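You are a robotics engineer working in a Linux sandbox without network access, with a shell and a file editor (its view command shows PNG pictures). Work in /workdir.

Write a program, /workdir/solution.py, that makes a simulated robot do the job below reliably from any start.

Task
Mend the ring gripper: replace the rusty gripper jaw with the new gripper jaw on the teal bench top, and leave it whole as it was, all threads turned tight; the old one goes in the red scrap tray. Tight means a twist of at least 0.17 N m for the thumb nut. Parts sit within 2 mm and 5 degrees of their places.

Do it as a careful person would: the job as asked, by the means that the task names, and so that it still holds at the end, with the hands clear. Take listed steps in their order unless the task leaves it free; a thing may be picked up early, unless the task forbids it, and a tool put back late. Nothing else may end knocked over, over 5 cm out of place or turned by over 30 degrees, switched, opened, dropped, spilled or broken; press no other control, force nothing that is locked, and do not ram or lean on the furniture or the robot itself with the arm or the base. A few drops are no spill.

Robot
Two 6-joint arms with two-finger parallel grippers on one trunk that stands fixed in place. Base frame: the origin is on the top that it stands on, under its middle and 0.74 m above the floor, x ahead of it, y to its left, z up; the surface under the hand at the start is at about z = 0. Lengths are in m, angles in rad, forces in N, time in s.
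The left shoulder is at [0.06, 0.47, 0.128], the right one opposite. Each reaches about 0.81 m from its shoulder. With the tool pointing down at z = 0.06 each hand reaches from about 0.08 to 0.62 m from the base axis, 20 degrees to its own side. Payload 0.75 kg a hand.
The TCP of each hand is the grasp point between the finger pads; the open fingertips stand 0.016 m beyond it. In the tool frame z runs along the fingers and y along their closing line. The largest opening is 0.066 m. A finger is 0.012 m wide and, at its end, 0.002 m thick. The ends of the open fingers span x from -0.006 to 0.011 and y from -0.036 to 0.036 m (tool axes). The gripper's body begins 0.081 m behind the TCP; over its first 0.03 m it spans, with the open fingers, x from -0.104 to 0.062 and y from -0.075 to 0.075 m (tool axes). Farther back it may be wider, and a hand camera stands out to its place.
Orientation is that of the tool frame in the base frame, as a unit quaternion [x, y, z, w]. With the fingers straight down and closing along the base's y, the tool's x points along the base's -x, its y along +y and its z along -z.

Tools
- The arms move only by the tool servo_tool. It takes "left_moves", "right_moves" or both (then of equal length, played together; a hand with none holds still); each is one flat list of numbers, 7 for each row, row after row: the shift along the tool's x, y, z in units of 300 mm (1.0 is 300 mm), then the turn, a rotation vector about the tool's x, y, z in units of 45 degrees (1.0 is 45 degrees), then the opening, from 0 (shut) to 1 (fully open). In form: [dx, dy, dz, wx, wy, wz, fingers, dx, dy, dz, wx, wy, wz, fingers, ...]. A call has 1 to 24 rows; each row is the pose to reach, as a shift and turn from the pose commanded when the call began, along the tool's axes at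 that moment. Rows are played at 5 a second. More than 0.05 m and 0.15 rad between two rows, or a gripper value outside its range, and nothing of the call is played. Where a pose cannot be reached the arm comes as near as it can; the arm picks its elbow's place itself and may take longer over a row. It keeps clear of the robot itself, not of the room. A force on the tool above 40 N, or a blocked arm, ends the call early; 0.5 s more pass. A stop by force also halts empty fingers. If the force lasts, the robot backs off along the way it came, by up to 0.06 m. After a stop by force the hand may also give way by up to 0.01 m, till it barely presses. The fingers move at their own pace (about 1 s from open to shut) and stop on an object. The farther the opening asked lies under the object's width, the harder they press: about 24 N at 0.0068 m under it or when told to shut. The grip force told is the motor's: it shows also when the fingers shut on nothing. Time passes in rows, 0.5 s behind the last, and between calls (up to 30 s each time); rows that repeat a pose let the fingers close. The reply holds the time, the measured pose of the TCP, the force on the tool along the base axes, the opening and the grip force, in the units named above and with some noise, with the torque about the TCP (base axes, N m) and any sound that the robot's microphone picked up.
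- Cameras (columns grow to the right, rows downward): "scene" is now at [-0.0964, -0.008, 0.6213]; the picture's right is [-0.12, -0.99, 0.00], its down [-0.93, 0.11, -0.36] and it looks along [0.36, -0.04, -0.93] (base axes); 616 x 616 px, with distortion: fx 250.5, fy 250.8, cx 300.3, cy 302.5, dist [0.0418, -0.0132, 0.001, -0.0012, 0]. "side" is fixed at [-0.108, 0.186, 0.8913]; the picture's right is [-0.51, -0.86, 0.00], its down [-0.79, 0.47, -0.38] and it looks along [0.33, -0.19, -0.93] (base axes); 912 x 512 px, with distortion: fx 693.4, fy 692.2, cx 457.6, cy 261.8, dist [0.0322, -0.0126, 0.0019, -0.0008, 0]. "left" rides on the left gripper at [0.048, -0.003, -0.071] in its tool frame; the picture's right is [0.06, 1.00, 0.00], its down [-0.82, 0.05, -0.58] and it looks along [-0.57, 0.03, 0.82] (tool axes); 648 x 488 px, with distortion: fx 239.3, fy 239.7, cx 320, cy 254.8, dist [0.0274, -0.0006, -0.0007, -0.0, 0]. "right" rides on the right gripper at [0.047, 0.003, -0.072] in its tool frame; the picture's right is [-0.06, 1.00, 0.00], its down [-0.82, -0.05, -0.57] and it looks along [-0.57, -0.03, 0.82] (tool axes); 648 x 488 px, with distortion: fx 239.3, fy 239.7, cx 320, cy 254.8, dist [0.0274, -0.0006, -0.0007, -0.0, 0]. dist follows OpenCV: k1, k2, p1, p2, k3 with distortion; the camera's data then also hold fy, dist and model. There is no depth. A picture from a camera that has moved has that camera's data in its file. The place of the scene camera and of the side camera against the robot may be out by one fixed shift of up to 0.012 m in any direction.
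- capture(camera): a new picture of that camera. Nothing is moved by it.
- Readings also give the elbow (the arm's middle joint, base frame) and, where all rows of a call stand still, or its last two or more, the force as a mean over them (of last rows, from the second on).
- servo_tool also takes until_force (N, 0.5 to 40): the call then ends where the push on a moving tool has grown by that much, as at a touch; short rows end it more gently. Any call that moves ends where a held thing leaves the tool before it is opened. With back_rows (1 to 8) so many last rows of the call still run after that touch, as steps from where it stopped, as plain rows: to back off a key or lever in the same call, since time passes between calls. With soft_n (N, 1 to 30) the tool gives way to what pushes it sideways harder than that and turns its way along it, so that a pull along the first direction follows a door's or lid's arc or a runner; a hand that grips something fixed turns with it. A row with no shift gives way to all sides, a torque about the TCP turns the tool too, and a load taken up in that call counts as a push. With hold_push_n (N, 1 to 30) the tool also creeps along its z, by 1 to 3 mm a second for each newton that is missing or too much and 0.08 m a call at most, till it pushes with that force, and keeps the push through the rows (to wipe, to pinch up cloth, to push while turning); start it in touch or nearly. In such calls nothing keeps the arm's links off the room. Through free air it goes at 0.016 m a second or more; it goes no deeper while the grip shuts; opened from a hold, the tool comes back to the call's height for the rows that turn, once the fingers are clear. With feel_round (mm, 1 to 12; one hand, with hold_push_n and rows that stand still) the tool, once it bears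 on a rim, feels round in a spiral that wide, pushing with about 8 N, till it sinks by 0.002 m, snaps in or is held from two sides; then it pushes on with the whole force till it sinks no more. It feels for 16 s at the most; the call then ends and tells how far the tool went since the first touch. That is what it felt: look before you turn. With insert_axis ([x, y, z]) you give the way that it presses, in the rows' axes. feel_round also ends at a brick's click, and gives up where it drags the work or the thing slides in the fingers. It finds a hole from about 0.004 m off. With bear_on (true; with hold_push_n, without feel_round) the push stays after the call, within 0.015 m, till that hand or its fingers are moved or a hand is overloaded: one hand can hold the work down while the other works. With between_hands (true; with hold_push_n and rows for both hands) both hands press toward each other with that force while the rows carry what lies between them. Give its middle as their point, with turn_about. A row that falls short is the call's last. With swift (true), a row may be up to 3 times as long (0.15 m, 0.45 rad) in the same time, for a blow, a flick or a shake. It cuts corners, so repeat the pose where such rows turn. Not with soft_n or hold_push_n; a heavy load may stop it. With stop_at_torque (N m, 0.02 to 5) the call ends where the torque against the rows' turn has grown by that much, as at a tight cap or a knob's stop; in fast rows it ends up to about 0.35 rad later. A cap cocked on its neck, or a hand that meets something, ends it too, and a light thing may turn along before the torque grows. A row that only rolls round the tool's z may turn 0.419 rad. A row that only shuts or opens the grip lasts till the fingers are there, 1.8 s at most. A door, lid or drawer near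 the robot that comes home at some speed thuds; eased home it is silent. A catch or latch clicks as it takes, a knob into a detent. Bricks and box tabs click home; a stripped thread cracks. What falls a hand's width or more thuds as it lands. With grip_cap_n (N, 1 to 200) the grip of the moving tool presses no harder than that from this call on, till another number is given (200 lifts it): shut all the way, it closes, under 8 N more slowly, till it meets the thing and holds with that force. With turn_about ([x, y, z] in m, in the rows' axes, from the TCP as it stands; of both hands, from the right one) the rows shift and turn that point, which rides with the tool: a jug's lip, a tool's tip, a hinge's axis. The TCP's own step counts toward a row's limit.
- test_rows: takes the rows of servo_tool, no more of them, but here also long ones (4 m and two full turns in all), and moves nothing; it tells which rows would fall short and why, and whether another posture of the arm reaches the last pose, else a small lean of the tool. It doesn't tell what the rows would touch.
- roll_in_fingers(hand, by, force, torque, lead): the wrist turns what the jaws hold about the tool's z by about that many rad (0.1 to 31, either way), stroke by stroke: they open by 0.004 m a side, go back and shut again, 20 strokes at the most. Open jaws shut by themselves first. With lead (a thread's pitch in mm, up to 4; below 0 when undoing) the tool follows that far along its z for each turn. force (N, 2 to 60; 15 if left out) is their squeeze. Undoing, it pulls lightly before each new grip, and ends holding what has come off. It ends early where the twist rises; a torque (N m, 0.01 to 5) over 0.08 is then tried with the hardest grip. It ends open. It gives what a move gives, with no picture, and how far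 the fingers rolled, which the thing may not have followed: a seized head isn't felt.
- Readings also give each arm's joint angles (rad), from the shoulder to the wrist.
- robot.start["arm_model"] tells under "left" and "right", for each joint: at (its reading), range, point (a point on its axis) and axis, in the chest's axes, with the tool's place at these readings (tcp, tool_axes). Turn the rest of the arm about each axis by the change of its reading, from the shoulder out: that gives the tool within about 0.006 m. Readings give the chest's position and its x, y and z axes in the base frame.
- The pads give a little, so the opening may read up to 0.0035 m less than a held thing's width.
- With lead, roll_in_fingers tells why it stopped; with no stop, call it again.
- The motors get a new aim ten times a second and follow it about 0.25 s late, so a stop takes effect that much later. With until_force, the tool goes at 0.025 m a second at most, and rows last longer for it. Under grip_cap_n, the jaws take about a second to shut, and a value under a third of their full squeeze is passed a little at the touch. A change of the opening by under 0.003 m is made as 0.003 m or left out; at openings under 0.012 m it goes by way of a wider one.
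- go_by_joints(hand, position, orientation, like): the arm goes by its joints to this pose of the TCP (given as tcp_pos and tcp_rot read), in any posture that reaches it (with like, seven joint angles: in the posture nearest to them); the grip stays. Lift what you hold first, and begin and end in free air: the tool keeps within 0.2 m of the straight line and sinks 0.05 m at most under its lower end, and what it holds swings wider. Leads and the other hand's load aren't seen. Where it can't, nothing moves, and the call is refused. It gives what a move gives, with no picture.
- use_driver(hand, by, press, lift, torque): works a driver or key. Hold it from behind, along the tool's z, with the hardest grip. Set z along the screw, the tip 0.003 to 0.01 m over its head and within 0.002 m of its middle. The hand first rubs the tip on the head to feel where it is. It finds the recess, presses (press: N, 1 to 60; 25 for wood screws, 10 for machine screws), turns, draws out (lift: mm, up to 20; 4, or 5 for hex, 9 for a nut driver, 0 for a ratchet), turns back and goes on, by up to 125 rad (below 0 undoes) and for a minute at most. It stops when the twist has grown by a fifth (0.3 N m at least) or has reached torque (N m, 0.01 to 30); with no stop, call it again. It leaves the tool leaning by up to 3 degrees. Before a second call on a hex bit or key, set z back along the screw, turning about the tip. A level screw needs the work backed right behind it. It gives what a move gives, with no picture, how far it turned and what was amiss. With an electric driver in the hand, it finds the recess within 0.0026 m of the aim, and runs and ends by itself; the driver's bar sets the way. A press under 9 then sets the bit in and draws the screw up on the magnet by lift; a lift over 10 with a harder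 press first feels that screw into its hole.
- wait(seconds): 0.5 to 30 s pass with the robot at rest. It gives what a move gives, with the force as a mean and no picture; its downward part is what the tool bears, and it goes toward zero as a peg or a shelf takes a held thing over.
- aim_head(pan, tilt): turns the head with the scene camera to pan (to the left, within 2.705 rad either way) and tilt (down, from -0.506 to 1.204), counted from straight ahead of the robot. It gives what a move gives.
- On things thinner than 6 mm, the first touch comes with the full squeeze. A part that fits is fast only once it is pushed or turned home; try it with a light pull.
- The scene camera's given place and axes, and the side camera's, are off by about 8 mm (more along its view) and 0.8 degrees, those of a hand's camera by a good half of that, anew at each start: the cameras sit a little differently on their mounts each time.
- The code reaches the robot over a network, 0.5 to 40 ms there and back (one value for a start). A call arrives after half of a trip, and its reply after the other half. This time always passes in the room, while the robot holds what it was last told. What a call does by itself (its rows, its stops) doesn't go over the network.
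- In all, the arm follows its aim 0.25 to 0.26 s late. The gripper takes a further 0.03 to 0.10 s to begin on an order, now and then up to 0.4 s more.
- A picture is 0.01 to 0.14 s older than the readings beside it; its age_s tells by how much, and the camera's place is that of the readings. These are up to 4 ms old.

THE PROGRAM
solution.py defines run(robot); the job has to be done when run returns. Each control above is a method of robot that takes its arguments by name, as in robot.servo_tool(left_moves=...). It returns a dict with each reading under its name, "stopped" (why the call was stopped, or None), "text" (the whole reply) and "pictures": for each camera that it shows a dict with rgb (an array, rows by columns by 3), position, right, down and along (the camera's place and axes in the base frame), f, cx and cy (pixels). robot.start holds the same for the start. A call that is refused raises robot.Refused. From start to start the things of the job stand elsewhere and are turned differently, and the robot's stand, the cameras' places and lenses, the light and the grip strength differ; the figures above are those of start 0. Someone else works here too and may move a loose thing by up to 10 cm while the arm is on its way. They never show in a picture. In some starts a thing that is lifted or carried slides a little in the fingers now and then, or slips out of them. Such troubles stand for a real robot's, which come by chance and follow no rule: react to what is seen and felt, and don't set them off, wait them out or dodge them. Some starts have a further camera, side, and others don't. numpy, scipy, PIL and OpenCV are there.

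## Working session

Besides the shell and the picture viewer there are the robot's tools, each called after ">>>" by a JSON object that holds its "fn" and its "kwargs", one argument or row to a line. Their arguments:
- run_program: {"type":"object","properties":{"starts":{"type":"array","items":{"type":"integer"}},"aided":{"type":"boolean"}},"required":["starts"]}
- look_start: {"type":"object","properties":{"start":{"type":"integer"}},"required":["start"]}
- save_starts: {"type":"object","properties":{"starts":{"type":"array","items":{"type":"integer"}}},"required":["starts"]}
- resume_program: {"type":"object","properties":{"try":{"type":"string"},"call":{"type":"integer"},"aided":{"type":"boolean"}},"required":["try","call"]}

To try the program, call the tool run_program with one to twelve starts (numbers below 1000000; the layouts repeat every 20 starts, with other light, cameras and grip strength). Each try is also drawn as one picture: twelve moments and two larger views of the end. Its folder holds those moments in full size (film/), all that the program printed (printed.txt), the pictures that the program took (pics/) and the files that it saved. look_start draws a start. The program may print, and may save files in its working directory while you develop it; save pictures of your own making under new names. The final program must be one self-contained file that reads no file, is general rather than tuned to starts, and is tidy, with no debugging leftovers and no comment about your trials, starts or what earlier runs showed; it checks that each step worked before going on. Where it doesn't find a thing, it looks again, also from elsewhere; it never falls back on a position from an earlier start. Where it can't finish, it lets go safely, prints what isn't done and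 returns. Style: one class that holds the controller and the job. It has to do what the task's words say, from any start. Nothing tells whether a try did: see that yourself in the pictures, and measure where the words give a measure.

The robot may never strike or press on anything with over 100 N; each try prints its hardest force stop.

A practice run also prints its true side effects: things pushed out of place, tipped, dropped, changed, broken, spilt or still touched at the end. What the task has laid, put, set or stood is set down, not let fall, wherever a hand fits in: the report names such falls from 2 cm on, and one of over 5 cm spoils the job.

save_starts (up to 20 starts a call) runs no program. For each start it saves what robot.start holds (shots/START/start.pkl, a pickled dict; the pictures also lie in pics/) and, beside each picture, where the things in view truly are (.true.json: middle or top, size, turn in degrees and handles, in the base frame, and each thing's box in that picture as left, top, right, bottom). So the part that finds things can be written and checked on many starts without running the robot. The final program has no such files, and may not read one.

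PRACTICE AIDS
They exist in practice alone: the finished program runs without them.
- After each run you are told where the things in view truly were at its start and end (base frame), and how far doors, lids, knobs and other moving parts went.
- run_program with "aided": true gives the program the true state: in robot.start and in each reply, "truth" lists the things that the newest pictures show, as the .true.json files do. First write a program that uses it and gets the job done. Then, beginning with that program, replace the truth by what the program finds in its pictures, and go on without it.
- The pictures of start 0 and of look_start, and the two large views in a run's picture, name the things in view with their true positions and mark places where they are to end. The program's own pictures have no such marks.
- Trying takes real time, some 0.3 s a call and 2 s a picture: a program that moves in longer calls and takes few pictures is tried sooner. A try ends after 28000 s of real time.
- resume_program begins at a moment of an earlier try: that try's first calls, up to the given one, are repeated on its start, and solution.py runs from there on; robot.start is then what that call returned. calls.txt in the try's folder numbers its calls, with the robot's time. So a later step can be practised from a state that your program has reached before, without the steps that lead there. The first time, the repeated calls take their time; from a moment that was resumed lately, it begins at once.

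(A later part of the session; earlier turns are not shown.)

```bash
cd /workdir && cat part3.py && cat devjob.py
```

```text
# ---- Arm kinematics ---------------------------------------------------------------------------
def forward(arm, angles):
    """Tool pose that the motors report at these angles, and its derivative by them."""
    pose, axes, points = np.eye(4), [], []
    for axis, point, change in zip(arm.axes, arm.points, angles - arm.rest_angles):
        axes.append(pose[:3, :3] @ axis)
        points.append(placed(pose, point))
        joint = frame(turn=axis * change)
        joint[:3, 3] = point - joint[:3, :3] @ point
        pose = pose @ joint
    pose = pose @ arm.rest_pose
    return pose, np.vstack([np.cross(axes, pose[:3, 3] - np.array(points)).T, np.transpose(axes)])


def inverse(arm, goal, angles):
    """Angles near the given ones at which the motors report goal, or None."""
    angles = np.array(angles, float)
    for _ in range(30):
        pose, slope = forward(arm, angles)
        miss = gap(pose, goal)
        if np.abs(miss).max() < 2e-5:
            return angles
        step = np.linalg.solve(slope.T @ slope + 1e-6 * np.eye(6), slope.T @ miss)
        angles += step * min(1.0, 0.4 / np.abs(step).max())
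    return None


def true_tool(arm, angles):
    """Where the tool really is at these joint readings, by what has been learnt about the arm."""
    return arm.shift @ arm.base @ forward(arm, angles + arm.offsets)[0]


def angles_for(arm, goal, spare=0.03):
    """Joint readings that put the tool truly at goal, elbow up and this far within the limits, or None."""
    goal = inv(arm.shift @ arm.base) @ goal
    angles = arm.rest_angles.copy()
    ahead, aim = arm.rest_pose[:2, 3] - arm.points[0, :2], goal[:2, 3] - arm.points[0, :2]
    angles[0] += arm.axes[0, 2] * wrapped(np.arctan2(aim[1], aim[0]) - np.arctan2(ahead[1], ahead[0]))
    angles[1:5] = 0.4, 1.3, 0.0, 1.45
    pose, slope = forward(arm, angles)
    angles[5] += slope[5, 5] * wrapped(np.arctan2(goal[1, 1], goal[0, 1]) - np.arctan2(pose[1, 1], pose[0, 1]))
    angles = inverse(arm, goal, angles)
    if angles is None:
        return None
    angles = wrapped(angles - arm.offsets)
    return angles if (angles > arm.limits[:, 0] + spare).all() and (angles < arm.limits[:, 1] - spare).all() else None


def straight_path(arm, angles, goal):
    """Joint angles along which the tool goes in a straight line to goal, or None."""
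    end = angles_for(arm, goal)
    if end is None:
        return None
    start, path = true_tool(arm, angles)[:3, 3], []
    count = int(max(norm(goal[:3, 3] - start) / (25 * MM), np.abs(end - angles).max() / 0.3))
    for part in np.arange(1, count + 1) / (count + 1):
        between = angles + (end - angles) * part
        pose = true_tool(arm, between)
        pose[:3, 3] = start + (goal[:3, 3] - start) * part
        straight = inverse(arm, inv(arm.shift @ arm.base) @ pose, between + arm.offsets)
        path.append(between if straight is None else straight - arm.offsets)
    return path + [end]


def slope_at(arm, point=(0, 0, 0)):
    """How a point of the tool shifts and turns with each joint."""
    slope = np.kron(np.eye(2), arm.base[:3, :3]) @ forward(arm, arm.angles + arm.offsets)[1]
    slope[:3] += np.cross(slope[3:].T, true_tool(arm, arm.angles)[:3, :3] @ point).T
    return slope


def fine_step(arm, miss, tolerance, point):
    """The joint step that best makes up for a miss; joints scatter, so it uses only those that help more than that."""
    slope, miss = slope_at(arm, point) / tolerance[:, None], miss / tolerance
    scatter = norm(slope, axis=0) * JERK
    options = []
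    for chosen in map(list, itertools.product((False, True), repeat=6)):
        if any(chosen):
            step = np.zeros(6)
            step[chosen] = np.linalg.lstsq(slope[:, chosen], miss, rcond=None)[0]
            options.append((norm(miss - slope @ step) ** 2 + norm(scatter[chosen]) ** 2, step))
    return min(options, key=lambda option: option[0])[1]


def hand_balls(opening, load=None):
    """Balls (place in the tool's frame, radius) that stand for the hand and for what it holds."""
    finger = FINGER_BALLS + (0, opening / 2, 0, 0)
    corners = placed(load.held, load.kind.form.corners) if load else np.zeros((0, 3))
    return np.vstack([HAND_BALLS, finger, finger * (1, -1, 1, 1), np.c_[corners, np.zeros(len(corners))]])


def room(tool, balls, solids):
    """How far the balls keep from the solids [(shape, pose)]."""
    return min((distance_to(form, placed(inv(pose) @ tool, balls[:, :3])) - balls[:, 3]).min() for form, pose in solids)


def raised(tool, balls, level):
    """The tool pose lifted till all the balls are above level."""
    return lifted(tool, max(0, level - (placed(tool, balls[:, :3])[:, 2] - balls[:, 3]).min()))


"""dev wrapper: trace, checkpoints, truth"""
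import job, pickle, time, functools, traceback
from job import *
from dev import Log
np.set_printoptions(suppress=True,precision=1,linewidth=220)
KINDS=dict(TRAY=TRAY,RING=RING,COVER=COVER,NUT=NUT,JAW=JAW)
def g6(a,b):
    g=gap(a,b); return np.r_[g[:3]*1e3,np.degrees(g[3:])]
def fmt(a):
    if hasattr(a,'name'): return a.name
    if hasattr(a,'hand'): return a.hand
    if isinstance(a,np.ndarray) and a.shape==(4,4): return str(a[:3,3]*1e3)
    if isinstance(a,(float,np.floating)): return f'{a:.4g}'
    if isinstance(a,(bool,np.bool_,int,str)) or a is None: return str(a)
    if isinstance(a,np.ndarray) and a.shape==(3,): return str(a*1e3)
    return '.'
TRACED='prepare take_off find_rust scrap fit check_whole finish unscrew screw_on start_thread tighten wrist_span reach_nut comes_off bring fetch put_aside set_down leave insert line_up survey find visit discover follow calibrate travel land stand_up'.split()
class Dev(RingGripperRepair):
    skip_until=None; stop_at=None; depth=0
    def say(self,*a):
        self.tr.write(f'{self.robot.n:4d} {self.last["time_s"]:6.1f} '+' '*self.depth+' '.join(str(x) for x in a)+'\n');self.tr.flush()
    def read(self,reply):
        self.last=reply
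        for l in reply['text'].split('\n'):
            if l.startswith(('heard','stopped in')) or 'out of reach' in l or 'fall short' in l:
                if 'torque grew' not in l: self.say('!!',l[:170])
        return super().read(reply)
    def rel(self,pose): return g6(self.fixture,pose)
    def truth_of(self,part):
        T=self.truth or []
        names={'NUT':['thumb nut'],'RING':['guard ring'],'COVER':['jaw cover'],'TRAY':['scrap tray'],'JAW':['rusty gripper jaw'] if part.tint=='rust' else ['gripper jaw']}
        k=[k for k,v in KINDS.items() if v is part.kind][0]
        T=[t for t in T if t['name'] in names[k]]
        if not T or part.pose is None or self.centre is None: return ''
        mid=placed(inv(self.fixture)@part.pose,(part.kind.form.corners.min(0)+part.kind.form.corners.max(0))/2)
        t=min(T,key=lambda t:norm(np.array(t['centre'])-self.centre-mid))
        return f"true-est {(np.array(t['centre'])-self.centre-mid)*1e3} yaw {t['yaw']} tilt {t['tilt']}"
    def look(self):
        t0=self.tool();self.fits_seen=[]
        v=super().look()
        self.truth=self.robot.last.get('truth')
        a=self.arm;s=f'look#{self.npic} loc={v.located}'
        if self.fits_seen: f=self.fits_seen[-1];s+=f' {f.share:.2f}/{f.count}'
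        s+=f' corr {g6(t0,self.tool())}'
        if a.load:
            p=a.load;s+=f'\n{"":14}{" "*self.depth}load {self.load_fit} held {p.held[:3,3]*1e3} tilt {np.degrees(p.held[:2,2])}'
            if p.seat is not None and norm(gap(self.fixture@p.seat,p.pose)[:2])<.02: s+=f' to seat {g6(self.fixture@p.seat,p.pose)}'
            s+=' '+self.truth_of(p)
        self.say(s)
        self.robot.mark('look',dict(n=self.npic,pose=v.pose,tool=self.tool(),opening=a.opening,hand=a.hand,fixture=self.fixture,things=[(t.name,t.state,t.pose,t.seat) for t in self.things],furniture=[p for f,p in self.furniture]))
        self.npic+=1
        return v
    def watch_load(self,view):
        super().watch_load(view);f=max(self.fits_seen,key=merit);self.load_fit=f'{f.share:.2f}/{f.count}x{len(self.fits_seen)}';self.fits_seen=[]
    def accept(self,fit,part):
        before=part.pose;ok=super().accept(fit,part)
        self.say('accept',part.name,ok,f'{fit.share:.2f}/{fit.count}',g6(before,fit.pose) if before is not None and fit.pose is not None else '','at',self.rel(fit.pose) if fit.pose is not None else '',self.truth_of(part) if ok else '')
        return ok
    def roll(self,angle,**o):
        r=super().roll(angle,**o)
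        if self.arm.grip==0:
            nut=min(self.nuts,key=lambda n:norm((self.fixture@n.seat)[:2,3]-self.tool()[:2,3]))
            self.say(f'roll {angle:.2f} tq',r[self.arm.hand+'_wrist_torque'][2],'w',self.arm.opening,'stop' if r['stopped'] else '','tool',(self.tool()[:3,3]-(self.fixture@nut.seat)[:3,3])*1e3)
        return r
    def dip(self,angles,depth):
        super().dip(angles,depth);a=self.arm
        self.say(f'dip {depth*1e3:.1f} moved',g6(true_tool(a,angles),self.tool())[:3],'F',np.array(self.last[a.hand+'_contact_force']),'sag',(a.sag*1e3).round(),'fr',round(a.friction[1]*1e3))
    def attempt(self,name,step,**k):
        if self.skip_until:
            if name!=self.skip_until: return True
            self.skip_until=None
        if name==self.stop_at: raise SystemExit
        self.save(name);self.say('==',name);t=time.time();n=self.robot.n
        ok=super().attempt(name,step,**k);self.say(f'== {ok} {self.robot.n-n} calls {time.time()-t:.0f} s');return ok
    def save(self,name):
        st={k:v for k,v in vars(self).items() if k not in('robot','tr','last','skip_until','stop_at','fits_seen')}
        kinds=[[k for k,v in KINDS.items() if v is t.kind][0] for t in self.things]
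        pickle.dump((self.robot.n,st,kinds),open(f'ck_{self.robot.n}.pkl','wb'))
        open('cks.txt','a').write(f'{self.robot.n} {name}\n')
def traced(name):
    fn=getattr(RingGripperRepair,name)
    def call(self,*a,**k):
        self.say('>',name,*[fmt(x) for x in a]);self.depth+=1
        try:
            r=fn(self,*a,**k)
            if r is not None and name in('tighten','wrist_span','reach_nut','comes_off','land'): self.say('<',np.degrees(r) if name=='wrist_span' else fmt(r))
            return r
        except Exception as e:
            if not getattr(e,'said',0): self.say('TROUBLE',repr(e));e.said=1
            raise
        finally: self.depth-=1
    return call
for n in TRACED:
    if hasattr(RingGripperRepair,n): setattr(Dev,n,traced(n))
class Rob(Log):
    def __getattr__(s,name):
        f=Log.__getattr__(s,name)
        def call(**kw):
            s.last=f(**kw);return s.last
        return call
_fit=job.fit_pose
def make(robot,resume=None,stop_at=None,cls=Dev):
    j=cls.__new__(cls);j.tr=open('trace.txt','w');j.robot=R=Rob(robot);R.last=robot.start;j.last=robot.start;j.fits_seen=[];j.stop_at=stop_at
    def fit(*a,**k):
        f=_fit(*a,**k);j.fits_seen.append(f);return f
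    job.fit_pose=fit
    if resume:
        run,call=resume
        R.n,st,kinds=pickle.load(open(f'/workdir/runs/{run}/ck_{call}.pkl','rb'));vars(j).update(st);j.depth=0
        for t,k in zip(j.things,kinds): t.kind=KINDS[k]
        j.skip_until=[l.split(' ',1)[1].strip() for l in open(f'/workdir/runs/{run}/cks.txt') if l.startswith(f'{call} ')][-1]
    else:
        j.npic=0;j.truth=None;j.centre=None
        for t in robot.start.get('truth') or []:
            if t['name']=='guard ring': j.centre=np.r_[t['centre'][:2],0]
        j.__init__(R)
    return j
def go(robot,**k):
    j=make(robot,**k)
    try: j.run()
    except SystemExit: j.save(j.stop_at)
    except Exception: traceback.print_exc()
```

```bash
cd /workdir && sed -n 1,420p part4.py
```

```text
class RingGripperRepair:
    """The controller of both arms and the job they do."""

    def __init__(self, robot):
        self.robot = robot
        self.arms = [self.make_arm(hand) for hand in HANDS]
        self.read(robot.start)
        for arm in self.arms:
            arm.aim = arm.angles
        self.fixture, self.scene_mount = SAME, SAME
        self.furniture = MAST + [(SHOULDER, standing(*arm.points[0, :2])) for arm in self.arms]
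        self.nuts = [thing(f'thumb nut {i + 1}', NUT, 'brass', standing(*stud, NUT_SEAT)) for i, stud in enumerate(STUDS)]
        self.ring = thing('guard ring', RING, 'orange', standing(0, 0, RING_SEAT))
        self.cover = thing('jaw cover', COVER, 'steel', standing(0, 0, COVER_SEAT))
        self.jaws = [thing('jaw', JAW, 'steel', standing(0, 0, JAW_SEAT, slot) @ frame((JAW_RADIUS, 0, 0))) for slot in SLOTS]
        self.rusty_jaw, self.new_jaw = None, thing('new jaw', JAW, 'steel')
        self.tray = thing('scrap tray', TRAY, 'red')
        self.things = [*self.nuts, self.ring, self.cover, *self.jaws, self.new_jaw, self.tray]

    # ---- The job --------------------------------------------------------------------------------
    def run(self):
        steps = [('find the ring gripper', self.prepare)]
        steps += [(f'take off the {part.name}', partial(self.take_off, part)) for part in (*self.nuts, self.ring, self.cover)]
        steps += [('find the rusty jaw', self.find_rust), ('put the rusty jaw in the tray', self.scrap)]
        steps += [(f'fit the {part.name}', partial(self.fit, part)) for part in (self.new_jaw, self.cover, self.ring)]
        steps += [(f'screw on the {nut.name}', partial(self.screw_on, nut)) for nut in self.nuts]
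        steps += [('check the ring gripper', self.check_whole)]
        while steps and self.attempt(*steps[0]):
            steps.pop(0)
        self.attempt('get the hands clear', self.finish)
        print('Not done: ' + '; '.join(name for name, _ in steps) if steps else 'The ring gripper is mended.')

    def attempt(self, name, step, tries=6):
        for _ in range(tries):
            try:
                self.loosen_empty_hand()
                step()
                return True
            except (Trouble, self.robot.Refused) as trouble:
                print(f'Trying to {name}: {trouble}')
        return False

    def prepare(self):
        for self.arm in self.arms:
            self.go(self.parking())
        self.survey()
        self.arm = min(self.arms, key=lambda arm: norm(arm.points[0, :2] - self.fixture[:2, 3]))
        self.use(self.arm)

    def take_off(self, part):
        if part.kind is NUT and part.state in ('home', 'threaded'):
            self.unscrew(part)
        if part.state == 'home':
            self.fetch(part)
        if part.state == 'held':
            self.put_aside(part)
        if part.state == 'lost':
            self.find(part)

    def find_rust(self):
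        for turn in (0, 90 * DEG, -90 * DEG):
            view = self.visit(self.fixture[:3, 3] + (0, 0, COVER_SEAT), turn)
            rust = tinted(view, 'rust')
            shares = [rust[covered(view, [(JAW.form, jaw.pose)]) & ~view.blind].sum() for jaw in self.jaws]
            if view.located and max(shares) > 150 + 3 * sorted(shares)[1]:
                self.rusty_jaw = self.jaws[int(np.argmax(shares))]
                self.rusty_jaw.name, self.rusty_jaw.tint = 'rusty jaw', 'rust'
                self.new_jaw.seat = self.rusty_jaw.seat
                return
        raise Trouble('no jaw looks rustier than the others')

    def scrap(self):
        jaw, tray = self.rusty_jaw, self.tray
        if tray.state == 'lost':
            self.find(tray)
        goals = [tray.pose @ standing(x * MM, 0, TRAY_FLOOR, yaw) for x in (0, 25, -25) for yaw in np.arange(8) * TURN / 8]
        inside = lambda: (np.abs(placed(inv(tray.pose), jaw.pose[:3, 3])) < np.array([55, 40, 25]) * MM).all()
        if jaw.state == 'lost':
            self.find(jaw)
        if jaw.state == 'loose' and inside():
            return
        goal = inv(tray.pose) @ self.bring(jaw, goals)
        self.travel(lifted(tray.pose @ goal, HOVER) @ inv(jaw.held))
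        self.confirm(self.look(), tray)
        self.set_down(tray.pose @ goal)
        self.confirm(self.look(), tray)
        self.leave(jaw)
        if not inside():
            raise Trouble('the rusty jaw is not in the tray')

    def fit(self, part):
        seat = self.fixture @ part.seat
        self.bring(part, [seat])
        self.insert(part, seat)
        self.set_down(seat)
        if part.pose[2, 3] > seat[2, 3] + 3 * MM:
            raise Trouble(f'the {part.name} sticks above its seat')
        self.leave(part)
        if not self.sits(part):
            raise Trouble(f'the {part.name} does not sit in its place')
        part.state, part.pose = 'home', seat

    def check_whole(self):
        for turn in (0, 90 * DEG, -90 * DEG):
            view = self.visit(self.fixture[:3, 3] + (0, 0, RING_SEAT), turn)
            if view.located and all(self.follow(view, part) and self.sits(part) for part in (*self.nuts, self.ring)):
                return
        raise Trouble('the ring gripper does not look whole')

    def finish(self):
        if self.arm.load:
            self.put_aside(self.arm.load)
        self.travel(self.parking())

    def sits(self, part):
        miss = gap(part.pose, self.fixture @ part.seat)
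        return norm(miss[:3]) < 2 * MM and norm(miss[3:5 if part.kind is NUT else 6]) < 4 * DEG

    # ---- Nuts -----------------------------------------------------------------------------------
    def unscrew(self, nut):
        """Turns a nut off, stroke by stroke, and ends holding it."""
        first, last = self.wrist_span(nut)
        left = THREAD - self.reach_nut(nut, first)
        for count in range(40):
            stroke, ahead = last - first, 1 * MM
            if count < 2:
                stroke, ahead = min(stroke, 0.8 * (count + 1)), 3 * MM
            elif left > 0.6 * stroke * PITCH / TURN:
                stroke = min(stroke, left / PITCH * TURN - stroke / 2)
            self.grip_nut(nut, first, ahead)
            self.roll(stroke)
            left -= stroke / TURN * PITCH
            nut.pose = lifted(self.fixture @ nut.seat, min(THREAD - left, THREAD))
            if left < 2 * PITCH and self.comes_off(nut):
                self.lift(nut)
                return
            self.let_go(NUT.opening)
            if left < -2 * PITCH:
                break
        raise Trouble(f'the {nut.name} does not come off')

    def screw_on(self, nut):
        if nut.state != 'threaded':
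            self.bring(nut, [self.fixture @ nut.seat @ standing(0, 0, 0, yaw) for yaw in np.arange(12) * TURN / 12])
        first, last = self.wrist_span(nut)
        if nut.state == 'held':
            self.start_thread(nut, first, last)
            left = THREAD - (last - first) / TURN * PITCH
        else:
            left = self.reach_nut(nut, last) - 0.6 * MM
        while left > -3 * PITCH:
            stroke = min(last - first, max(left, 0) / PITCH * TURN + 1.7)
            self.grip_nut(nut, last, 1 * MM)
            met_seat = self.roll(-stroke, stop_at_torque=SEATING_TORQUE)['stopped']
            self.let_go(NUT.opening)
            left -= stroke / TURN * PITCH
            if (met_seat or left < -1.5 * PITCH) and self.tighten(nut):
                self.leave(nut)
                nut.state = 'threaded'
                if not self.sits(nut):
                    raise Trouble(f'the {nut.name} is tight above its seat')
                nut.state, nut.pose = 'home', self.fixture @ nut.seat
                return
        raise Trouble(f'the {nut.name} does not get tight')

    def start_thread(self, nut, first, last):
        """Sets the held nut on its stud and turns it till a light pull no longer lifts it."""
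        self.insert(nut, self.upright(nut, (self.fixture @ nut.seat)[:3, 3], last))
        self.roll(first - last)
        if self.comes_off(nut):
            self.lift(nut)
            self.put_aside(nut)
            raise Trouble(f'the thread of the {nut.name} did not take')
        self.let_go(NUT.opening)
        nut.state = 'threaded'

    def tighten(self, nut):
        """Quick, short strokes that end with the fingers slipping; tells whether the nut stood up to them."""
        yaw, torques = heading(self.tool()) + 0.4, []
        for _ in range(6):
            self.grip_nut(nut, yaw, 3 * MM)
            torques.append(self.roll(-0.4)[self.arm.hand + '_wrist_torque'][2])
            self.let_go(NUT.opening)
        return np.mean(torques[2:]) > TIGHT_TORQUE

    def wrist_span(self, nut):
        """The first and last heading of the longest turn that the hand has room for over a nut's stud."""
        place, step = np.r_[(self.fixture @ nut.seat)[:2, 3], NUT_GRIP], TURN / 36
        free = [self.access(self.arm, pointing_down(place, i * step), hand_balls(NUT.opening), nut) > MARGIN for i in range(36)]
        runs = [(len(list(itertools.takewhile(bool, np.roll(free, -i)))), i) for i in range(36)]
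        length, start = max(runs)
        if length < 10:
            raise Trouble(f'there is no room to turn the {nut.name}')
        return start * step, (start + length - 1) * step

    def over_nut(self, nut, yaw, ahead):
        return pointing_down(np.r_[(self.fixture @ nut.seat)[:2, 3], NUT_GRIP], yaw) @ frame((-ahead, 0, 0))

    def reach_nut(self, nut, yaw):
        """Brings the open fingers down round a nut on its stud; returns how high it stands over its seat."""
        tool = self.over_nut(nut, yaw, 1 * MM)
        self.set_fingers(NUT.opening)
        self.travel(lifted(tool, 35 * MM))
        if not self.follow(self.look(), nut):
            raise Trouble(f'the {nut.name} is not on its stud')
        seat = self.fixture @ nut.seat
        height = 0.0 if nut.state == 'home' else np.clip(nut.pose[2, 3] - seat[2, 3], 0, THREAD)
        nut.pose = lifted(seat, height)
        self.lower(tool)
        self.look()
        nut.state = 'threaded'
        return height

    def grip_nut(self, nut, yaw, ahead):
        arm, tool = self.arm, self.over_nut(nut, yaw, ahead)
        self.roll((angles_for(arm, tool)[5] - arm.angles[5]) * np.sign(slope_at(arm)[5, 5]))
        self.trim(tool, tolerances(0.6, 1.5, 0.8, 3))
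        self.grip(nut)

    def comes_off(self, nut):
        """Pulls lightly at the gripped nut, and tells whether it follows."""
        before = self.tool()
        self.dip(self.arm.angles, -8 * MM)
        if self.tool()[2, 3] < before[2, 3] + 2 * MM:
            return False
        if nut.state != 'held':
            nut.pose = lifted(self.fixture @ nut.seat, THREAD)
            self.take(nut, before)
        return True

    # ---- Handling parts -------------------------------------------------------------------------
    def bring(self, part, goals):
        """Gets a part into a hand that can take it to one of the goals, if need be by way of the bench."""
        for _ in range(4):
            if part.state != 'held':
                self.fetch(part, self.holds(part, goals))
            balls = hand_balls(part.kind.opening, part)
            for goal in goals if self.well_held(part) else ():
                if self.access(self.arm, goal @ inv(part.held), balls, part) > MARGIN / 2:
                    return goal
            self.put_aside(part, self.holds(part, goals))
        raise Trouble(f'no grip takes the {part.name} to its place')

    def well_held(self, part):
        misses = [gap(part.held, inv(grip)) for grip in part.kind.grips]
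        if part.kind is NUT:
            return norm(misses[0][:2]) < 2 * MM and abs(misses[0][2]) < 4 * MM and norm(part.held[:2, 2]) < 4 * DEG
        return any(norm(miss[:3]) < 6 * MM and norm(miss[3:]) < 10 * DEG for miss in misses)

    def holds(self, part, poses=None):
        """The pairs of arm and grip that have room at one of these poses of a part; the best come first."""
        balls, holds = hand_balls(part.kind.opening), []
        for arm in self.arms:
            for grip in part.kind.grips:
                spare = max(self.access(arm, pose @ grip, balls, part) for pose in poses or [part.pose])
                if spare > (MARGIN if poses else 1 * MM):
                    holds.append((min(spare, 2 * MARGIN) + MARGIN * (arm is self.arm), arm, grip))
        return [hold[1:] for hold in sorted(holds, key=lambda hold: -hold[0])]

    def fetch(self, part, wanted=()):
        """Picks a part up, by one of the wanted holds if it can."""
        if part.state == 'lost':
            self.find(part)
        holds = self.holds(part)
        holds = [hold for hold in holds if any(hold[0] is arm and hold[1] is grip for arm, grip in wanted)] or holds
        if not holds:
            raise Trouble(f'no hand gets at the {part.name}')
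        arm, grip = holds[0]
        if part.kind is NUT:
            grip = min((grip for one, grip in holds[:8] if one is arm), key=lambda grip: self.effort(arm, part.pose @ grip))
        self.use(arm)
        self.set_fingers(part.kind.opening)
        self.travel(lifted(part.pose @ grip, HOVER))
        self.confirm(self.look(), part)
        if self.access(arm, part.pose @ grip, hand_balls(part.kind.opening), part) < 0:
            raise Trouble(f'the {part.name} has been moved')
        self.lower(part.pose @ grip)
        self.confirm(self.look(), part)
        self.trim(part.pose @ grip, tolerances(0.5, 1.2, 0.8, 1))
        self.grip(part)
        self.take(part, self.tool())
        self.lift(part)

    def grip(self, part):
        self.set_fingers(0)
        if abs(self.arm.opening - part.kind.width) > 3 * MM:
            raise Trouble(f'the fingers did not shut on the {part.name}')

    def take(self, part, tool):
        self.arm.load, part.state, part.held = part, 'held', inv(tool) @ part.pose

    def lift(self, part):
        self.go(lifted(self.tool(), 25 * MM), pace=5 * MM)
        self.look()

    def put_aside(self, part, wanted=()):
        """Sets the held part down on a free piece of the bench, where one of the wanted holds has room."""
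        balls, bare = hand_balls(part.kind.opening + 12 * MM, part), hand_balls(part.kind.opening)
        yaws = heading(self.tool()) + np.array([0, 1, -1, 2, -2, 3, -3, 4]) * TURN / 8
        for place, yaw in itertools.product(self.free_places(part.kind.space), yaws):
            goal = self.upright(part, place, yaw)
            if (not wanted or any(self.access(arm, goal @ grip, bare, part) > 2 * MARGIN for arm, grip in wanted)) \
                    and self.access(self.arm, goal @ inv(part.held), balls, part) > 2 * MARGIN:
                self.travel(lifted(goal, HOVER) @ inv(part.held))
                self.look()
                self.set_down(goal)
                self.leave(part)
                return
        raise Trouble(f'there is no room for the {part.name} on the bench')

    def upright(self, part, place, yaw):
        """The upright pose of the held part at place in which the hand has this heading."""
        return standing(*place, yaw - heading(inv(part.held)))

    def set_down(self, goal):
        """Lowers the held part till it rests at goal."""
        part = self.arm.load
        self.lower(self.before_landing(goal, CLEAR + 1 * MM))
        if not self.land(CLEAR + 7 * MM):
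            raise Trouble(f'nothing bears the {part.name}')

    def leave(self, part):
        """Lets go of a part, draws back and looks whether it has stayed."""
        self.let_go(part.kind.opening + 10 * MM)
        part.state = 'loose'
        self.go(lifted(self.tool(), 35 * MM), pace=12 * MM)
        self.confirm(self.look(), part)

    def insert(self, part, seat):
        """Feels the held part past the heights at which it may stick, measuring it anew before each touch."""
        self.travel(lifted(seat, 40 * MM) @ inv(part.held))
        self.look()
        for catch in part.kind.catches:
            goal = lifted(seat, catch)
            self.lower(self.before_landing(goal, CLEAR))
            for attempt in range(16):
                bias = 0.25 * MM * np.sqrt(max(attempt - 1, 0)) * np.array([np.cos(2.4 * attempt), np.sin(2.4 * attempt), 0])
                self.line_up(frame(bias) @ goal)
                self.land(CLEAR + 3.5 * MM)
                if part.pose[2, 3] < goal[2, 3] - 1.6 * MM:
                    break
                self.dip(self.arm.angles, -CLEAR - 1 * MM)
            else:
                raise Trouble(f'the {part.name} does not go in')

    def line_up(self, goal):
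        """Brings the held part to where a short landing takes it to goal."""
        part = self.arm.load
        for _ in range(4):
            self.look()
            tool, point = self.before_landing(goal, CLEAR), part.held[:3, 3]
            if self.trim(tool, part.kind.tolerance, point, tries=0):
                return
            self.trim(tool, part.kind.tolerance, point)

    def before_landing(self, goal, height):
        """The tool pose from which the shoulder alone lowers the held part by height to goal."""
        held = self.arm.load.held
        way = slope_at(self.arm, held[:3, 3])[:, 1]
        return nudged(goal, way * height / way[2]) @ inv(held)

    # ---- Finding things -------------------------------------------------------------------------
    def survey(self):
        """Finds the ring gripper, the mast and the leaflet with the scene camera."""
        parts = self.assembly()
        for aim in (None, (0, 1.2), (0.7, 1.1), (-0.7, 1.1), (0, 0.8)):
            if aim:
                self.read(self.robot.aim_head(pan=aim[0], tilt=aim[1]))
            view = self.scene_view()
            guesses = [standing(*place[:2], 0, yaw) for place in patches(view, tinted(view, 'orange'), (15, 200), RING_SEAT)
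                       for yaw in np.arange(36) * TURN / 36]
            fit = best_fit(view, parts, guesses, spread((0.01, 0.01, 0.008), np.radians((0.8, 0.8, 8))), (), 8, 6)
            if fit.share > 0.62:
                break
        else:
            raise Trouble('the ring gripper is nowhere to be seen')
        given, level = view.pose, standing(*fit.pose[:2, 3], 0, yaw_of(fit.pose))
        view.pose = level @ inv(fit.pose) @ view.pose
        centring = inv(find_mast(view))
        view.pose, self.fixture = centring @ view.pose, centring @ level
        self.scene_mount = self.scene_mount @ inv(given) @ view.pose
        for part in self.things:
            if part.state == 'home':
                part.pose = self.fixture @ part.seat
        self.discover(view, self.tray)
        leaflet = find_leaflet(view, covered(view, self.solids(), 3))
        self.furniture = self.furniture[:4] + ([] if leaflet is None else [(LEAFLET, leaflet)])

    def scene_view(self):
        view = make_view(self.robot.capture(camera='scene')['pictures']['scene'])
        view.pose = view.pose @ self.scene_mount
        return view

    def free_places(self, space):
        """Places of bare bench, this wide around, that the working arm reaches; those near the ring gripper first."""
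        view, pitch = self.scene_view(), 10 * MM
        grid = np.stack(np.meshgrid(np.arange(-0.1, 0.6, pitch), np.arange(-0.6, 0.6, pitch), 0.0), -1)[:, :, 0]
        bare = shown(view, cv2.medianBlur(tinted(view, 'teal').astype(np.uint8), 5) > 0, grid)
        wide = cv2.distanceTransform(np.pad(bare, 1).astype(np.uint8), cv2.DIST_L2, 5)[1:-1, 1:-1] * pitch
        reach = norm(grid[..., :2] - self.arm.points[0, :2], axis=2)
        places = grid[(wide > space) & (reach > 0.24) & (reach < REACH[1] - 0.02) & (grid[..., 0] > 0.03)]
        return places[np.argsort(norm(places - self.fixture[:3, 3], axis=1))]

    def find(self, part):
        """Looks for a thing where it was last, then where the scene camera shows its colour, then all over the bench."""
        def places():
            if part.pose is not None:
                yield part.pose[:3, 3] * (1, 1, 0)
            if not self.arm.load:
                self.travel(self.parking())
            yield from self.sightings(self.scene_view(), part)[:4]
            for x, y in itertools.product((0.12, 0.3), (0.3, 0.15, 0, -0.15, -0.3)):
                yield np.array([x, y, 0])

        part.state = 'lost'
        for place in places():
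            if self.viewpoint(place) and self.discover(self.visit(place), part):
                return
        raise Trouble(f'the {part.name} is nowhere to be seen')
```

```bash
cd /workdir && sed -n 421,900p part4.py
```

```text
    def viewpoint(self, place, turn=0.0):
        """An arm and a pose of its hand from which the camera sees place, or None."""
        for arm in sorted(self.arms, key=lambda arm: arm is not self.arm)[:1 if self.arm.load else 2]:
            way, balls = place[:2] - arm.points[0, :2], hand_balls(FULL_OPENING, arm.load)
            for back, yaw in itertools.product((0.04, 0.09), np.arctan2(way[1], way[0]) + turn + np.radians([0, 45, -45, 90, -90, 180])):
                tool = raised(pointing_down(place, yaw) @ frame((back, 0, 0)), balls, max(self.level(), place[2] + HOVER))
                eye, target = placed(inv(self.fixture), [placed(tool, arm.mount[:3, 3]), place + (0, 0, 15 * MM)])
                if self.access(arm, tool, balls, None) > 3 * MARGIN and (norm(target[:2]) < 0.06 or not hidden(target[None], eye, BODY)[0]):
                    return arm, tool
        return None

    def visit(self, place, turn=0.0):
        found = self.viewpoint(place, turn)
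        if not found:
            raise Trouble('no hand gets near enough for a look')
        self.use(found[0])
        self.travel(found[1])
        return self.look()

    def sightings(self, view, part):
        """Places where the view shows a patch of a thing's colour that is no other known thing."""
        alike = [(other.kind.form, other.pose) for other in self.things
                 if other is not part and other.state != 'lost' and (other.tint == part.tint or part.tint == 'steel')]
        alike += self.furniture + [(BODY, self.fixture)] * (part.tint == 'steel')
        return patches(view, tinted(view, part.tint) & ~covered(view, alike, 4), part.kind.area, 15 * MM)

    def discover(self, view, part):
        """Fits a thing, in any way it can lie, to the patches of its colour."""
        yaw = 0 if part.pose is None else yaw_of(part.pose)
        guesses = [standing(*place[:2], 0, yaw + turn) @ rest for place in self.sightings(view, part)[:3]
                   for rest in part.kind.rests for turn in part.kind.yaws]
        doubt = spread((6 * MM, 6 * MM, 1.5 * MM), np.radians((0.7, 0.7, 8)))
        fit = best_fit(view, [(part.kind.form, SAME)], guesses, doubt, self.solids(part), 24, 8)
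        return self.accept(fit, part)

    def follow(self, view, part):
        """Measures a thing that is about where it was."""
        shapes, others = [(part.kind.form, SAME)], self.solids(part)
        doubt = spread((3 * MM, 3 * MM, 2 * MM), np.radians((0.7, 0.7, 4)))
        fits = [fit_pose(view, shapes, part.pose, doubt, others), best_fit(view, shapes, [part.pose], doubt, others, 25)]
        return self.accept(max(fits, key=merit), part)

    def accept(self, fit, part):
        if fit.share < 0.55 or fit.count < 25:
            return False
        part.pose = fit.pose
        if part.state == 'lost':
            part.state = 'loose'
        return True

    def confirm(self, view, part):
        """Makes sure that a thing is still where the hand expects it."""
        if part.state == 'home':
            if not view.located:
                raise Trouble('the ring gripper does not show in the picture')
        elif not self.follow(view, part):
            part.state = 'lost'
            self.discover(view, part)
            raise Trouble(f'the {part.name} is not where it was')

    # ---- Room -----------------------------------------------------------------------------------
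    def assembly(self):
        return [(BODY, SAME)] + [(part.kind.form, part.seat) for part in self.things if part.state == 'home']

    def solids(self, without=None):
        return [(BODY, self.fixture)] + [(part.kind.form, part.pose) for part in self.things
                                         if part is not without and part.state != 'lost']

    def level(self):
        """The height at which things can be carried over all that stands on the bench."""
        return OVERHEAD + max(placed(pose, form.corners)[:, 2].max() for form, pose in self.solids(self.arm.load))

    def access(self, arm, tool, balls, part):
        """The room that an arm keeps, from all but the part it deals with, as it comes straight down to this pose."""
        top = raised(tool, balls, self.level())
        if not REACH[0] < norm(tool[:2, 3] - arm.points[0, :2]) < REACH[1] \
                or angles_for(arm, tool, 0.1) is None or angles_for(arm, top, 0.1) is None:
            return -1.0
        at_fixture = norm(tool[:2, 3] - self.fixture[:2, 3]) < 55 * MM
        solids = self.furniture + ([] if at_fixture else self.solids(part))
        return min(room(lifted(tool, height), balls, solids) for height in np.linspace(0, top[2, 3] - tool[2, 3], 3))

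    def effort(self, arm, tool):
        return abs(angles_for(arm, tool)[5] - arm.angles[5] / 2)

    def parking(self):
        return pointing_down((0.24, 0.96 * self.arm.points[0, 1], 0.29), 0)

    # ---- Readings and calibration ---------------------------------------------------------------
    def make_arm(self, hand):
        start = self.robot.start
        model = start['arm_model'][hand]
        chest, tool = frame(start['chest position']), frame(model['tcp'])
        chest[:3, :3], tool[:3, :3] = np.transpose(start['chest axes']), np.transpose(model['tool_axes'])
        rest = frame((chest @ tool)[:3, 3], turn_of(chest @ tool))
        axes = np.array(model['axis'])[JOINTS] @ chest[:3, :3].T
        errors = np.r_[np.radians([1, 1, 1, 2.5, 2.5, 2.5]),                      # offsets of the joints,
                       np.array([8, 8, 2]) * MM, np.radians([0.2, 0.2, 1.5]),     # pose of the arm's base,
                       [0.7 * MM] * 3, [0.3 * DEG] * 3]                           # and of the camera on the hand
        return Record(hand=hand, axes=axes / norm(axes, axis=1, keepdims=True), rest_pose=rest,
                      points=placed(chest, np.array(model['point'])[JOINTS]), rest_angles=np.array(model['at'])[JOINTS],
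                      limits=np.array(model['range'])[JOINTS], mount=inv(rest) @ make_view(start['pictures'][hand]).pose,
                      offsets=np.zeros(6), base=SAME, shift=SAME, doubt=np.diag(errors ** 2), lessons=[], mount_known=False,
                      sag=np.zeros(6), friction=FRICTION, grip=1.0, load=None)

    def read(self, reply):
        for arm in self.arms:
            x, y, z, w = reply[arm.hand + '_tcp_rot']
            sine = norm((x, y, z))
            pose = frame(reply[arm.hand + '_tcp_pos'], np.array((x, y, z)) * 2 * np.arctan2(sine, w) / max(sine, 1e-9))
            encoders = np.array(reply[arm.hand + '_joint angles'])[JOINTS]
            angles = inverse(arm, pose, encoders)
            arm.angles = encoders if angles is None or np.abs(angles - encoders).max() > 0.03 else angles
            arm.opening = reply[arm.hand + '_width']
            if arm.load:
                arm.load.pose = true_tool(arm, arm.angles) @ arm.load.held
        return reply

    def tool(self):
        return true_tool(self.arm, self.arm.angles)

    def use(self, arm):
        """Makes arm the working one, parks the other, and calibrates it if that is still to do."""
        if arm is not self.arm:
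            self.travel(self.parking())
            self.arm = arm
        if len(arm.lessons) < 3:
            self.calibrate()

    def calibrate(self):
        """Looks at the ring gripper from several sides, to learn how far the arm's readings are off."""
        arm, balls = self.arm, hand_balls(FULL_OPENING)
        way = self.fixture[:2, 3] - arm.points[0, :2]
        toward, way = np.arctan2(way[1], way[0]), way / norm(way)
        self.set_fingers(FULL_OPENING)
        for back, height, turn in ((0.06, 0.19, 0), (0.02, 0.17, 65), (0.02, 0.16, -65), (0.13, 0.15, 0)):
            poses = (pointing_down(np.r_[self.fixture[:2, 3] - more * way, height if arm.lessons else 0.19], toward + turn * DEG)
                     for more in back + np.arange(0, 0.2, 0.02))
            tool = next((pose for pose in poses if self.access(arm, pose, balls, None) > 35 * MM), None)
            if tool is not None:
                self.travel(tool)
                self.look()
        if len(arm.lessons) < 3:
            raise Trouble(f'the {arm.hand} hand does not make out the ring gripper')

    def look(self):
        """A picture from the working hand; what the hand holds and how it stands to the ring gripper are measured."""
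        arm = self.arm
        view = make_view(self.robot.capture(camera=arm.hand)['pictures'][arm.hand])
        if not arm.mount_known:
            self.find_mount(view)
        view.pose = self.tool() @ arm.mount
        mask_fingers(view, self.tool(), arm.opening)
        if arm.load:
            self.watch_load(view)
        view.located = arm.mount_known and self.locate(view)
        if arm.load:
            arm.load.pose = self.tool() @ arm.load.held
        return view

    def find_mount(self, view):
        """Measures, from the outline of the open fingers, how the camera sits on the hand."""
        arm, view.pose = self.arm, SAME
        fit = fit_pose(view, [(finger_shape(arm.opening), inv(arm.mount))], SAME, spread(5 * MM, 0.5 * DEG),
                       reaches=(25, 18, 12, 8, 5, 3, 2, 2))
        if fit.share > 0.75:
            arm.mount, arm.mount_known = arm.mount @ inv(fit.pose), True

    def watch_load(self, view):
        """Measures how the held part sits in the fingers."""
        part, tool = self.arm.load, self.tool()
        shapes, others = [(part.kind.form, SAME)], self.solids(part)
        doubt = spread(np.array([2, 0.7, 2]) * MM, np.radians([0.7, 3, 1.5]), tool)
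        fit = fit_pose(view, shapes, part.pose, doubt, others)
        if fit.share < 0.7:
            starts = [tool @ frame((x * MM, 0, z * MM), (0, pitch * DEG, 0)) @ part.held
                      for x in (0, -4, 4) for z in (0, -4, 4, 8) for pitch in (0, -10, 10)]
            fit = max([fit] + [fit_pose(view, shapes, start, doubt, others) for start in starts], key=merit)
        if fit.share > 0.5:
            part.pose, part.held = fit.pose, inv(tool) @ fit.pose

    def locate(self, view):
        """Corrects the pose of a hand's picture by the ring gripper in it, and learns the arm's errors from that."""
        arm, parts, centre = self.arm, self.assembly(), self.fixture[:3, 3]
        others = [(part.kind.form, part.pose) for part in self.things if part.state not in ('home', 'lost')]
        given, tool = view.pose, inv(arm.shift) @ self.tool()
        view.pose = tool @ arm.mount

        def about_fixture(point, axes=SAME):
            lever = np.eye(6)
            lever[:3, 3:] = np.cross(np.eye(3), centre - point).T
            return lever @ np.kron(np.eye(2), axes[:3, :3])

        at_tool = about_fixture(tool[:3, 3])
        effect = np.hstack([at_tool @ slope_at(arm), about_fixture(arm.base[:3, 3]), about_fixture(view.pose[:3, 3], view.pose)])
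        doubt = effect @ arm.doubt @ effect.T + at_tool @ spread(0.7 * MM, 0.2 * DEG) @ at_tool.T
        starts, reaches = [self.fixture], (5, 3, 2, 2)
        if len(arm.lessons) < 3:
            starts, reaches = [], (12, 9, 6, 4, 3, 2, 2)
            for turned in (self.fixture @ standing(0, 0, 0, yaw) for yaw in np.radians([0, -5, 5])):
                edges = visible_edges(view, parts, turned, others)
                if len(edges.points) > 30:
                    middle = edges.spots.mean(0)
                    here, there = on_level(view, [middle, middle + best_shift(view, edges, 55)[0]], 50 * MM)
                    starts.append(frame(there - here) @ turned)
        fit = max((fit_pose(view, parts, self.fixture, doubt, others, reaches, start) for start in starts), key=merit, default=None)
        if fit is None or fit.share < 0.55 or fit.count < (18 if len(arm.lessons) > 2 else 60):
            view.pose = given
            return False
        view.pose = self.fixture @ inv(fit.pose) @ view.pose
        if not arm.load and all(np.abs(arm.angles - angles).max() > 0.08 for angles in arm.lessons):
            gain = arm.doubt @ effect.T @ inv(doubt)
            change = gain @ gap(self.fixture, self.fixture @ inv(fit.pose) @ self.fixture)
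            arm.doubt = arm.doubt - gain @ (doubt - fit.doubt) @ gain.T
            arm.offsets, arm.base = arm.offsets + change[:6], nudged(arm.base, change[6:12])
            arm.mount = arm.mount @ frame(change[12:15], change[15:])
            arm.lessons.append(arm.angles)
        arm.shift = view.pose @ inv(self.tool() @ arm.mount) @ arm.shift
        return True

    # ---- Moving ---------------------------------------------------------------------------------
    def travel(self, goal):
        """Goes up, across at a height that clears the things on the bench, round what is taller, and down to goal."""
        arm = self.arm
        balls, slack = hand_balls(arm.opening, arm.load), 0 if len(arm.lessons) > 1 else 20 * MM
        if norm(gap(self.tool(), goal)[[0, 1, 3, 4, 5]] / (1, 1, 20, 20, 20)) < 6 * MM:
            return self.go(goal)
        up, over = (raised(pose, balls, self.level() + slack) for pose in (self.tool(), goal))
        if up[2, 3] > self.tool()[2, 3] + 3 * MM:
            self.go(up)
        routes = []
        for detour in ((0, 0, 0), (0.05, 0, 0), (-0.05, 0, 0), (0.1, 0, 0), (-0.08, 0, 0.04), (0, 0.08, 0), (0, -0.08, 0)):
            path = straight_path(arm, arm.angles, over)
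            if path and any(detour):
                via = frame(detour) @ true_tool(arm, (path[len(path) // 2] + path[(len(path) - 1) // 2]) / 2)
                path = straight_path(arm, arm.angles, via)
                path = path and path + (straight_path(arm, path[-1], over) or [])
            if path:
                rooms = [room(true_tool(arm, angles), balls, self.furniture) for angles in [arm.angles] + path]
                routes.append((min(rooms) - min(rooms[0], rooms[-1], 3 * MARGIN + slack), path))
                if routes[-1][0] > -2 * MM:
                    break
        spare, path = max(routes, key=lambda route: route[0], default=(-1, None))
        if spare < -15 * MM:
            raise Trouble(f'the {arm.hand} hand finds no way to {np.round(goal[:3, 3], 2)}')
        self.run_joints(path)
        if over[2, 3] > goal[2, 3] + 1 * MM:
            self.go(goal)

    def go(self, goal, pace=30 * MM):
        path = straight_path(self.arm, self.arm.angles, goal)
        if path is None:
            raise Trouble(f'the {self.arm.hand} hand cannot reach {np.round(goal[:3, 3], 2)}')
        self.run_joints(path, pace)

    def lower(self, goal):
        """Goes straight down to goal in short steps, and stops where something is in the way."""
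        drop = self.tool()[2, 3] - goal[2, 3]
        for height in np.linspace(drop, 0, max(2, int(drop / (12 * MM)) + 2))[1:]:
            step = lifted(goal, height)
            self.go(step, pace=6 * MM)
            if self.tool()[2, 3] > step[2, 3] + GIVE:
                before = self.tool()
                self.go(step)
                if self.tool()[2, 3] > before[2, 3] - 1 * MM:
                    self.go(lifted(before, 10 * MM))
                    raise Trouble('something is in the way')

    def trim(self, goal, tolerance, point=(0, 0, 0), tries=6):
        """Brings a point of the tool within tolerance of its place at goal; tells whether it got there."""
        for attempt in range(tries + 1):
            miss = gap(self.tool() @ frame(point), goal @ frame(point))
            if (np.abs(miss) < tolerance).all():
                return True
            if attempt < tries:
                self.run_joints([self.arm.angles + fine_step(self.arm, miss, tolerance, point)])
        return False

    def dip(self, angles, depth):
        """Lowers the tool from these angles, or raises it, by the shoulder alone: the other joints stay at rest."""
        arm, shoulder = self.arm, np.eye(6)[1]
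        turn = -depth / slope_at(arm)[2, 1]
        self.play([angles + arm.sag + shoulder * (turn + np.sign(turn) * arm.friction[1])])

    def land(self, most):
        """Lowers the tool gently, by so much at most; tells whether something has stopped it."""
        angles, height = self.arm.angles, self.tool()[2, 3]
        for depth in np.arange(3 * MM, most + 3 * GIVE, 2 * MM):
            self.dip(angles, depth)
            sunk = height - self.tool()[2, 3]
            if sunk > most or depth - sunk > (GIVE if sunk > 0.7 * MM else 2 * GIVE):
                return sunk <= most
        return True

    def roll(self, angle, **options):
        """Turns the wrist anticlockwise, as seen from above."""
        arm, count = self.arm, int(np.ceil(abs(angle) / 0.401))
        step = np.eye(6)[5] * angle * np.sign(slope_at(arm)[5, 5])
        return self.play([arm.aim + step * (i + 1) / max(count, 1) for i in range(max(count, 1))], **options)

    def let_go(self, opening):
        """Takes the strain off the joints and opens the fingers."""
        arm = self.arm
        self.play([arm.angles + arm.sag])
        arm.load = None
        self.set_fingers(opening)

    def loosen_empty_hand(self):
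        if self.arm.grip == 0 and not self.arm.load:
            self.let_go(max(self.arm.opening + 12 * MM, NUT.opening))

    def set_fingers(self, opening):
        grip = min(opening / FULL_OPENING, 1.0)
        if grip != self.arm.grip:
            self.arm.grip = grip
            self.play([self.arm.aim] * 2)

    def run_joints(self, path, pace=30 * MM):
        """Moves through joint angles, leading each moving joint by its friction, and learns that lead."""
        arm, aims, way = self.arm, [], np.zeros(6)
        before, start = arm.angles, arm.aim
        for angles in path:
            way = np.where(np.abs(angles - before) > 3e-4, np.sign(angles - before), way)
            end = np.where(way == 0, start, angles + arm.sag + way * arm.friction)
            aims.append(end)
            before, start = angles, end
        far = np.abs(path[-1] - arm.angles).max() > 0.1
        self.play(aims, pace)
        short = np.clip(path[-1] - arm.angles, -0.02, 0.02) * (way != 0)
        arm.sag = arm.sag + short * (0.7 if far else 0.45)
        arm.friction = np.clip(arm.friction + way * short * (0.1 if far else 0.25), FRICTION / 2, FRICTION * 1.6)

    def play(self, aims, pace=30 * MM, **options):
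        """Sends joint aims as rows of the tool's pose, which count from the aim sent last."""
        arm, rows = self.arm, []
        for start, end in zip([arm.aim] + aims, aims):
            count = 1
            if np.any((end - start)[:5]):
                marks = [forward(arm, start + (end - start) * part)[0] for part in np.linspace(0, 1, 4)]
                steps = np.array([gap(a, b) for a, b in zip(marks, marks[1:])])
                count = int(3 * max(norm(steps[:, :3], axis=1).max() / pace, norm(steps[:, 3:], axis=1).max() / 0.135)) + 1
            rows += [start + (end - start) * (i + 1) / count for i in range(count)]
        for first in range(0, len(rows), 24):
            back, moves = inv(forward(arm, arm.aim)[0]), []
            for aim in rows[first:first + 24]:
                step = back @ forward(arm, aim)[0]
                moves += [*(step[:3, 3] / 0.3), *(turn_of(step) / (np.pi / 4)), arm.grip]
            reply = self.read(self.robot.servo_tool(**{arm.hand + '_moves': [float(x) for x in moves]}, **options))
            arm.aim = arm.angles if reply['stopped'] or 'out of reach' in reply['text'] else aim
            self.check_reply(reply)
            if reply['stopped']:
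                break
        return reply

    def check_reply(self, reply):
        arm, why = self.arm, reply['stopped'] or ''
        if arm.load and ('left the tool' in why or arm.opening < arm.load.kind.width - 5 * MM):
            part, arm.load = arm.load, None
            part.state = 'lost'
            raise Trouble(f'the {part.name} slipped out of the fingers')
        if why and 'torque grew' not in why:
            raise Trouble(why)


def run(robot):
    RingGripperRepair(robot).run()
```

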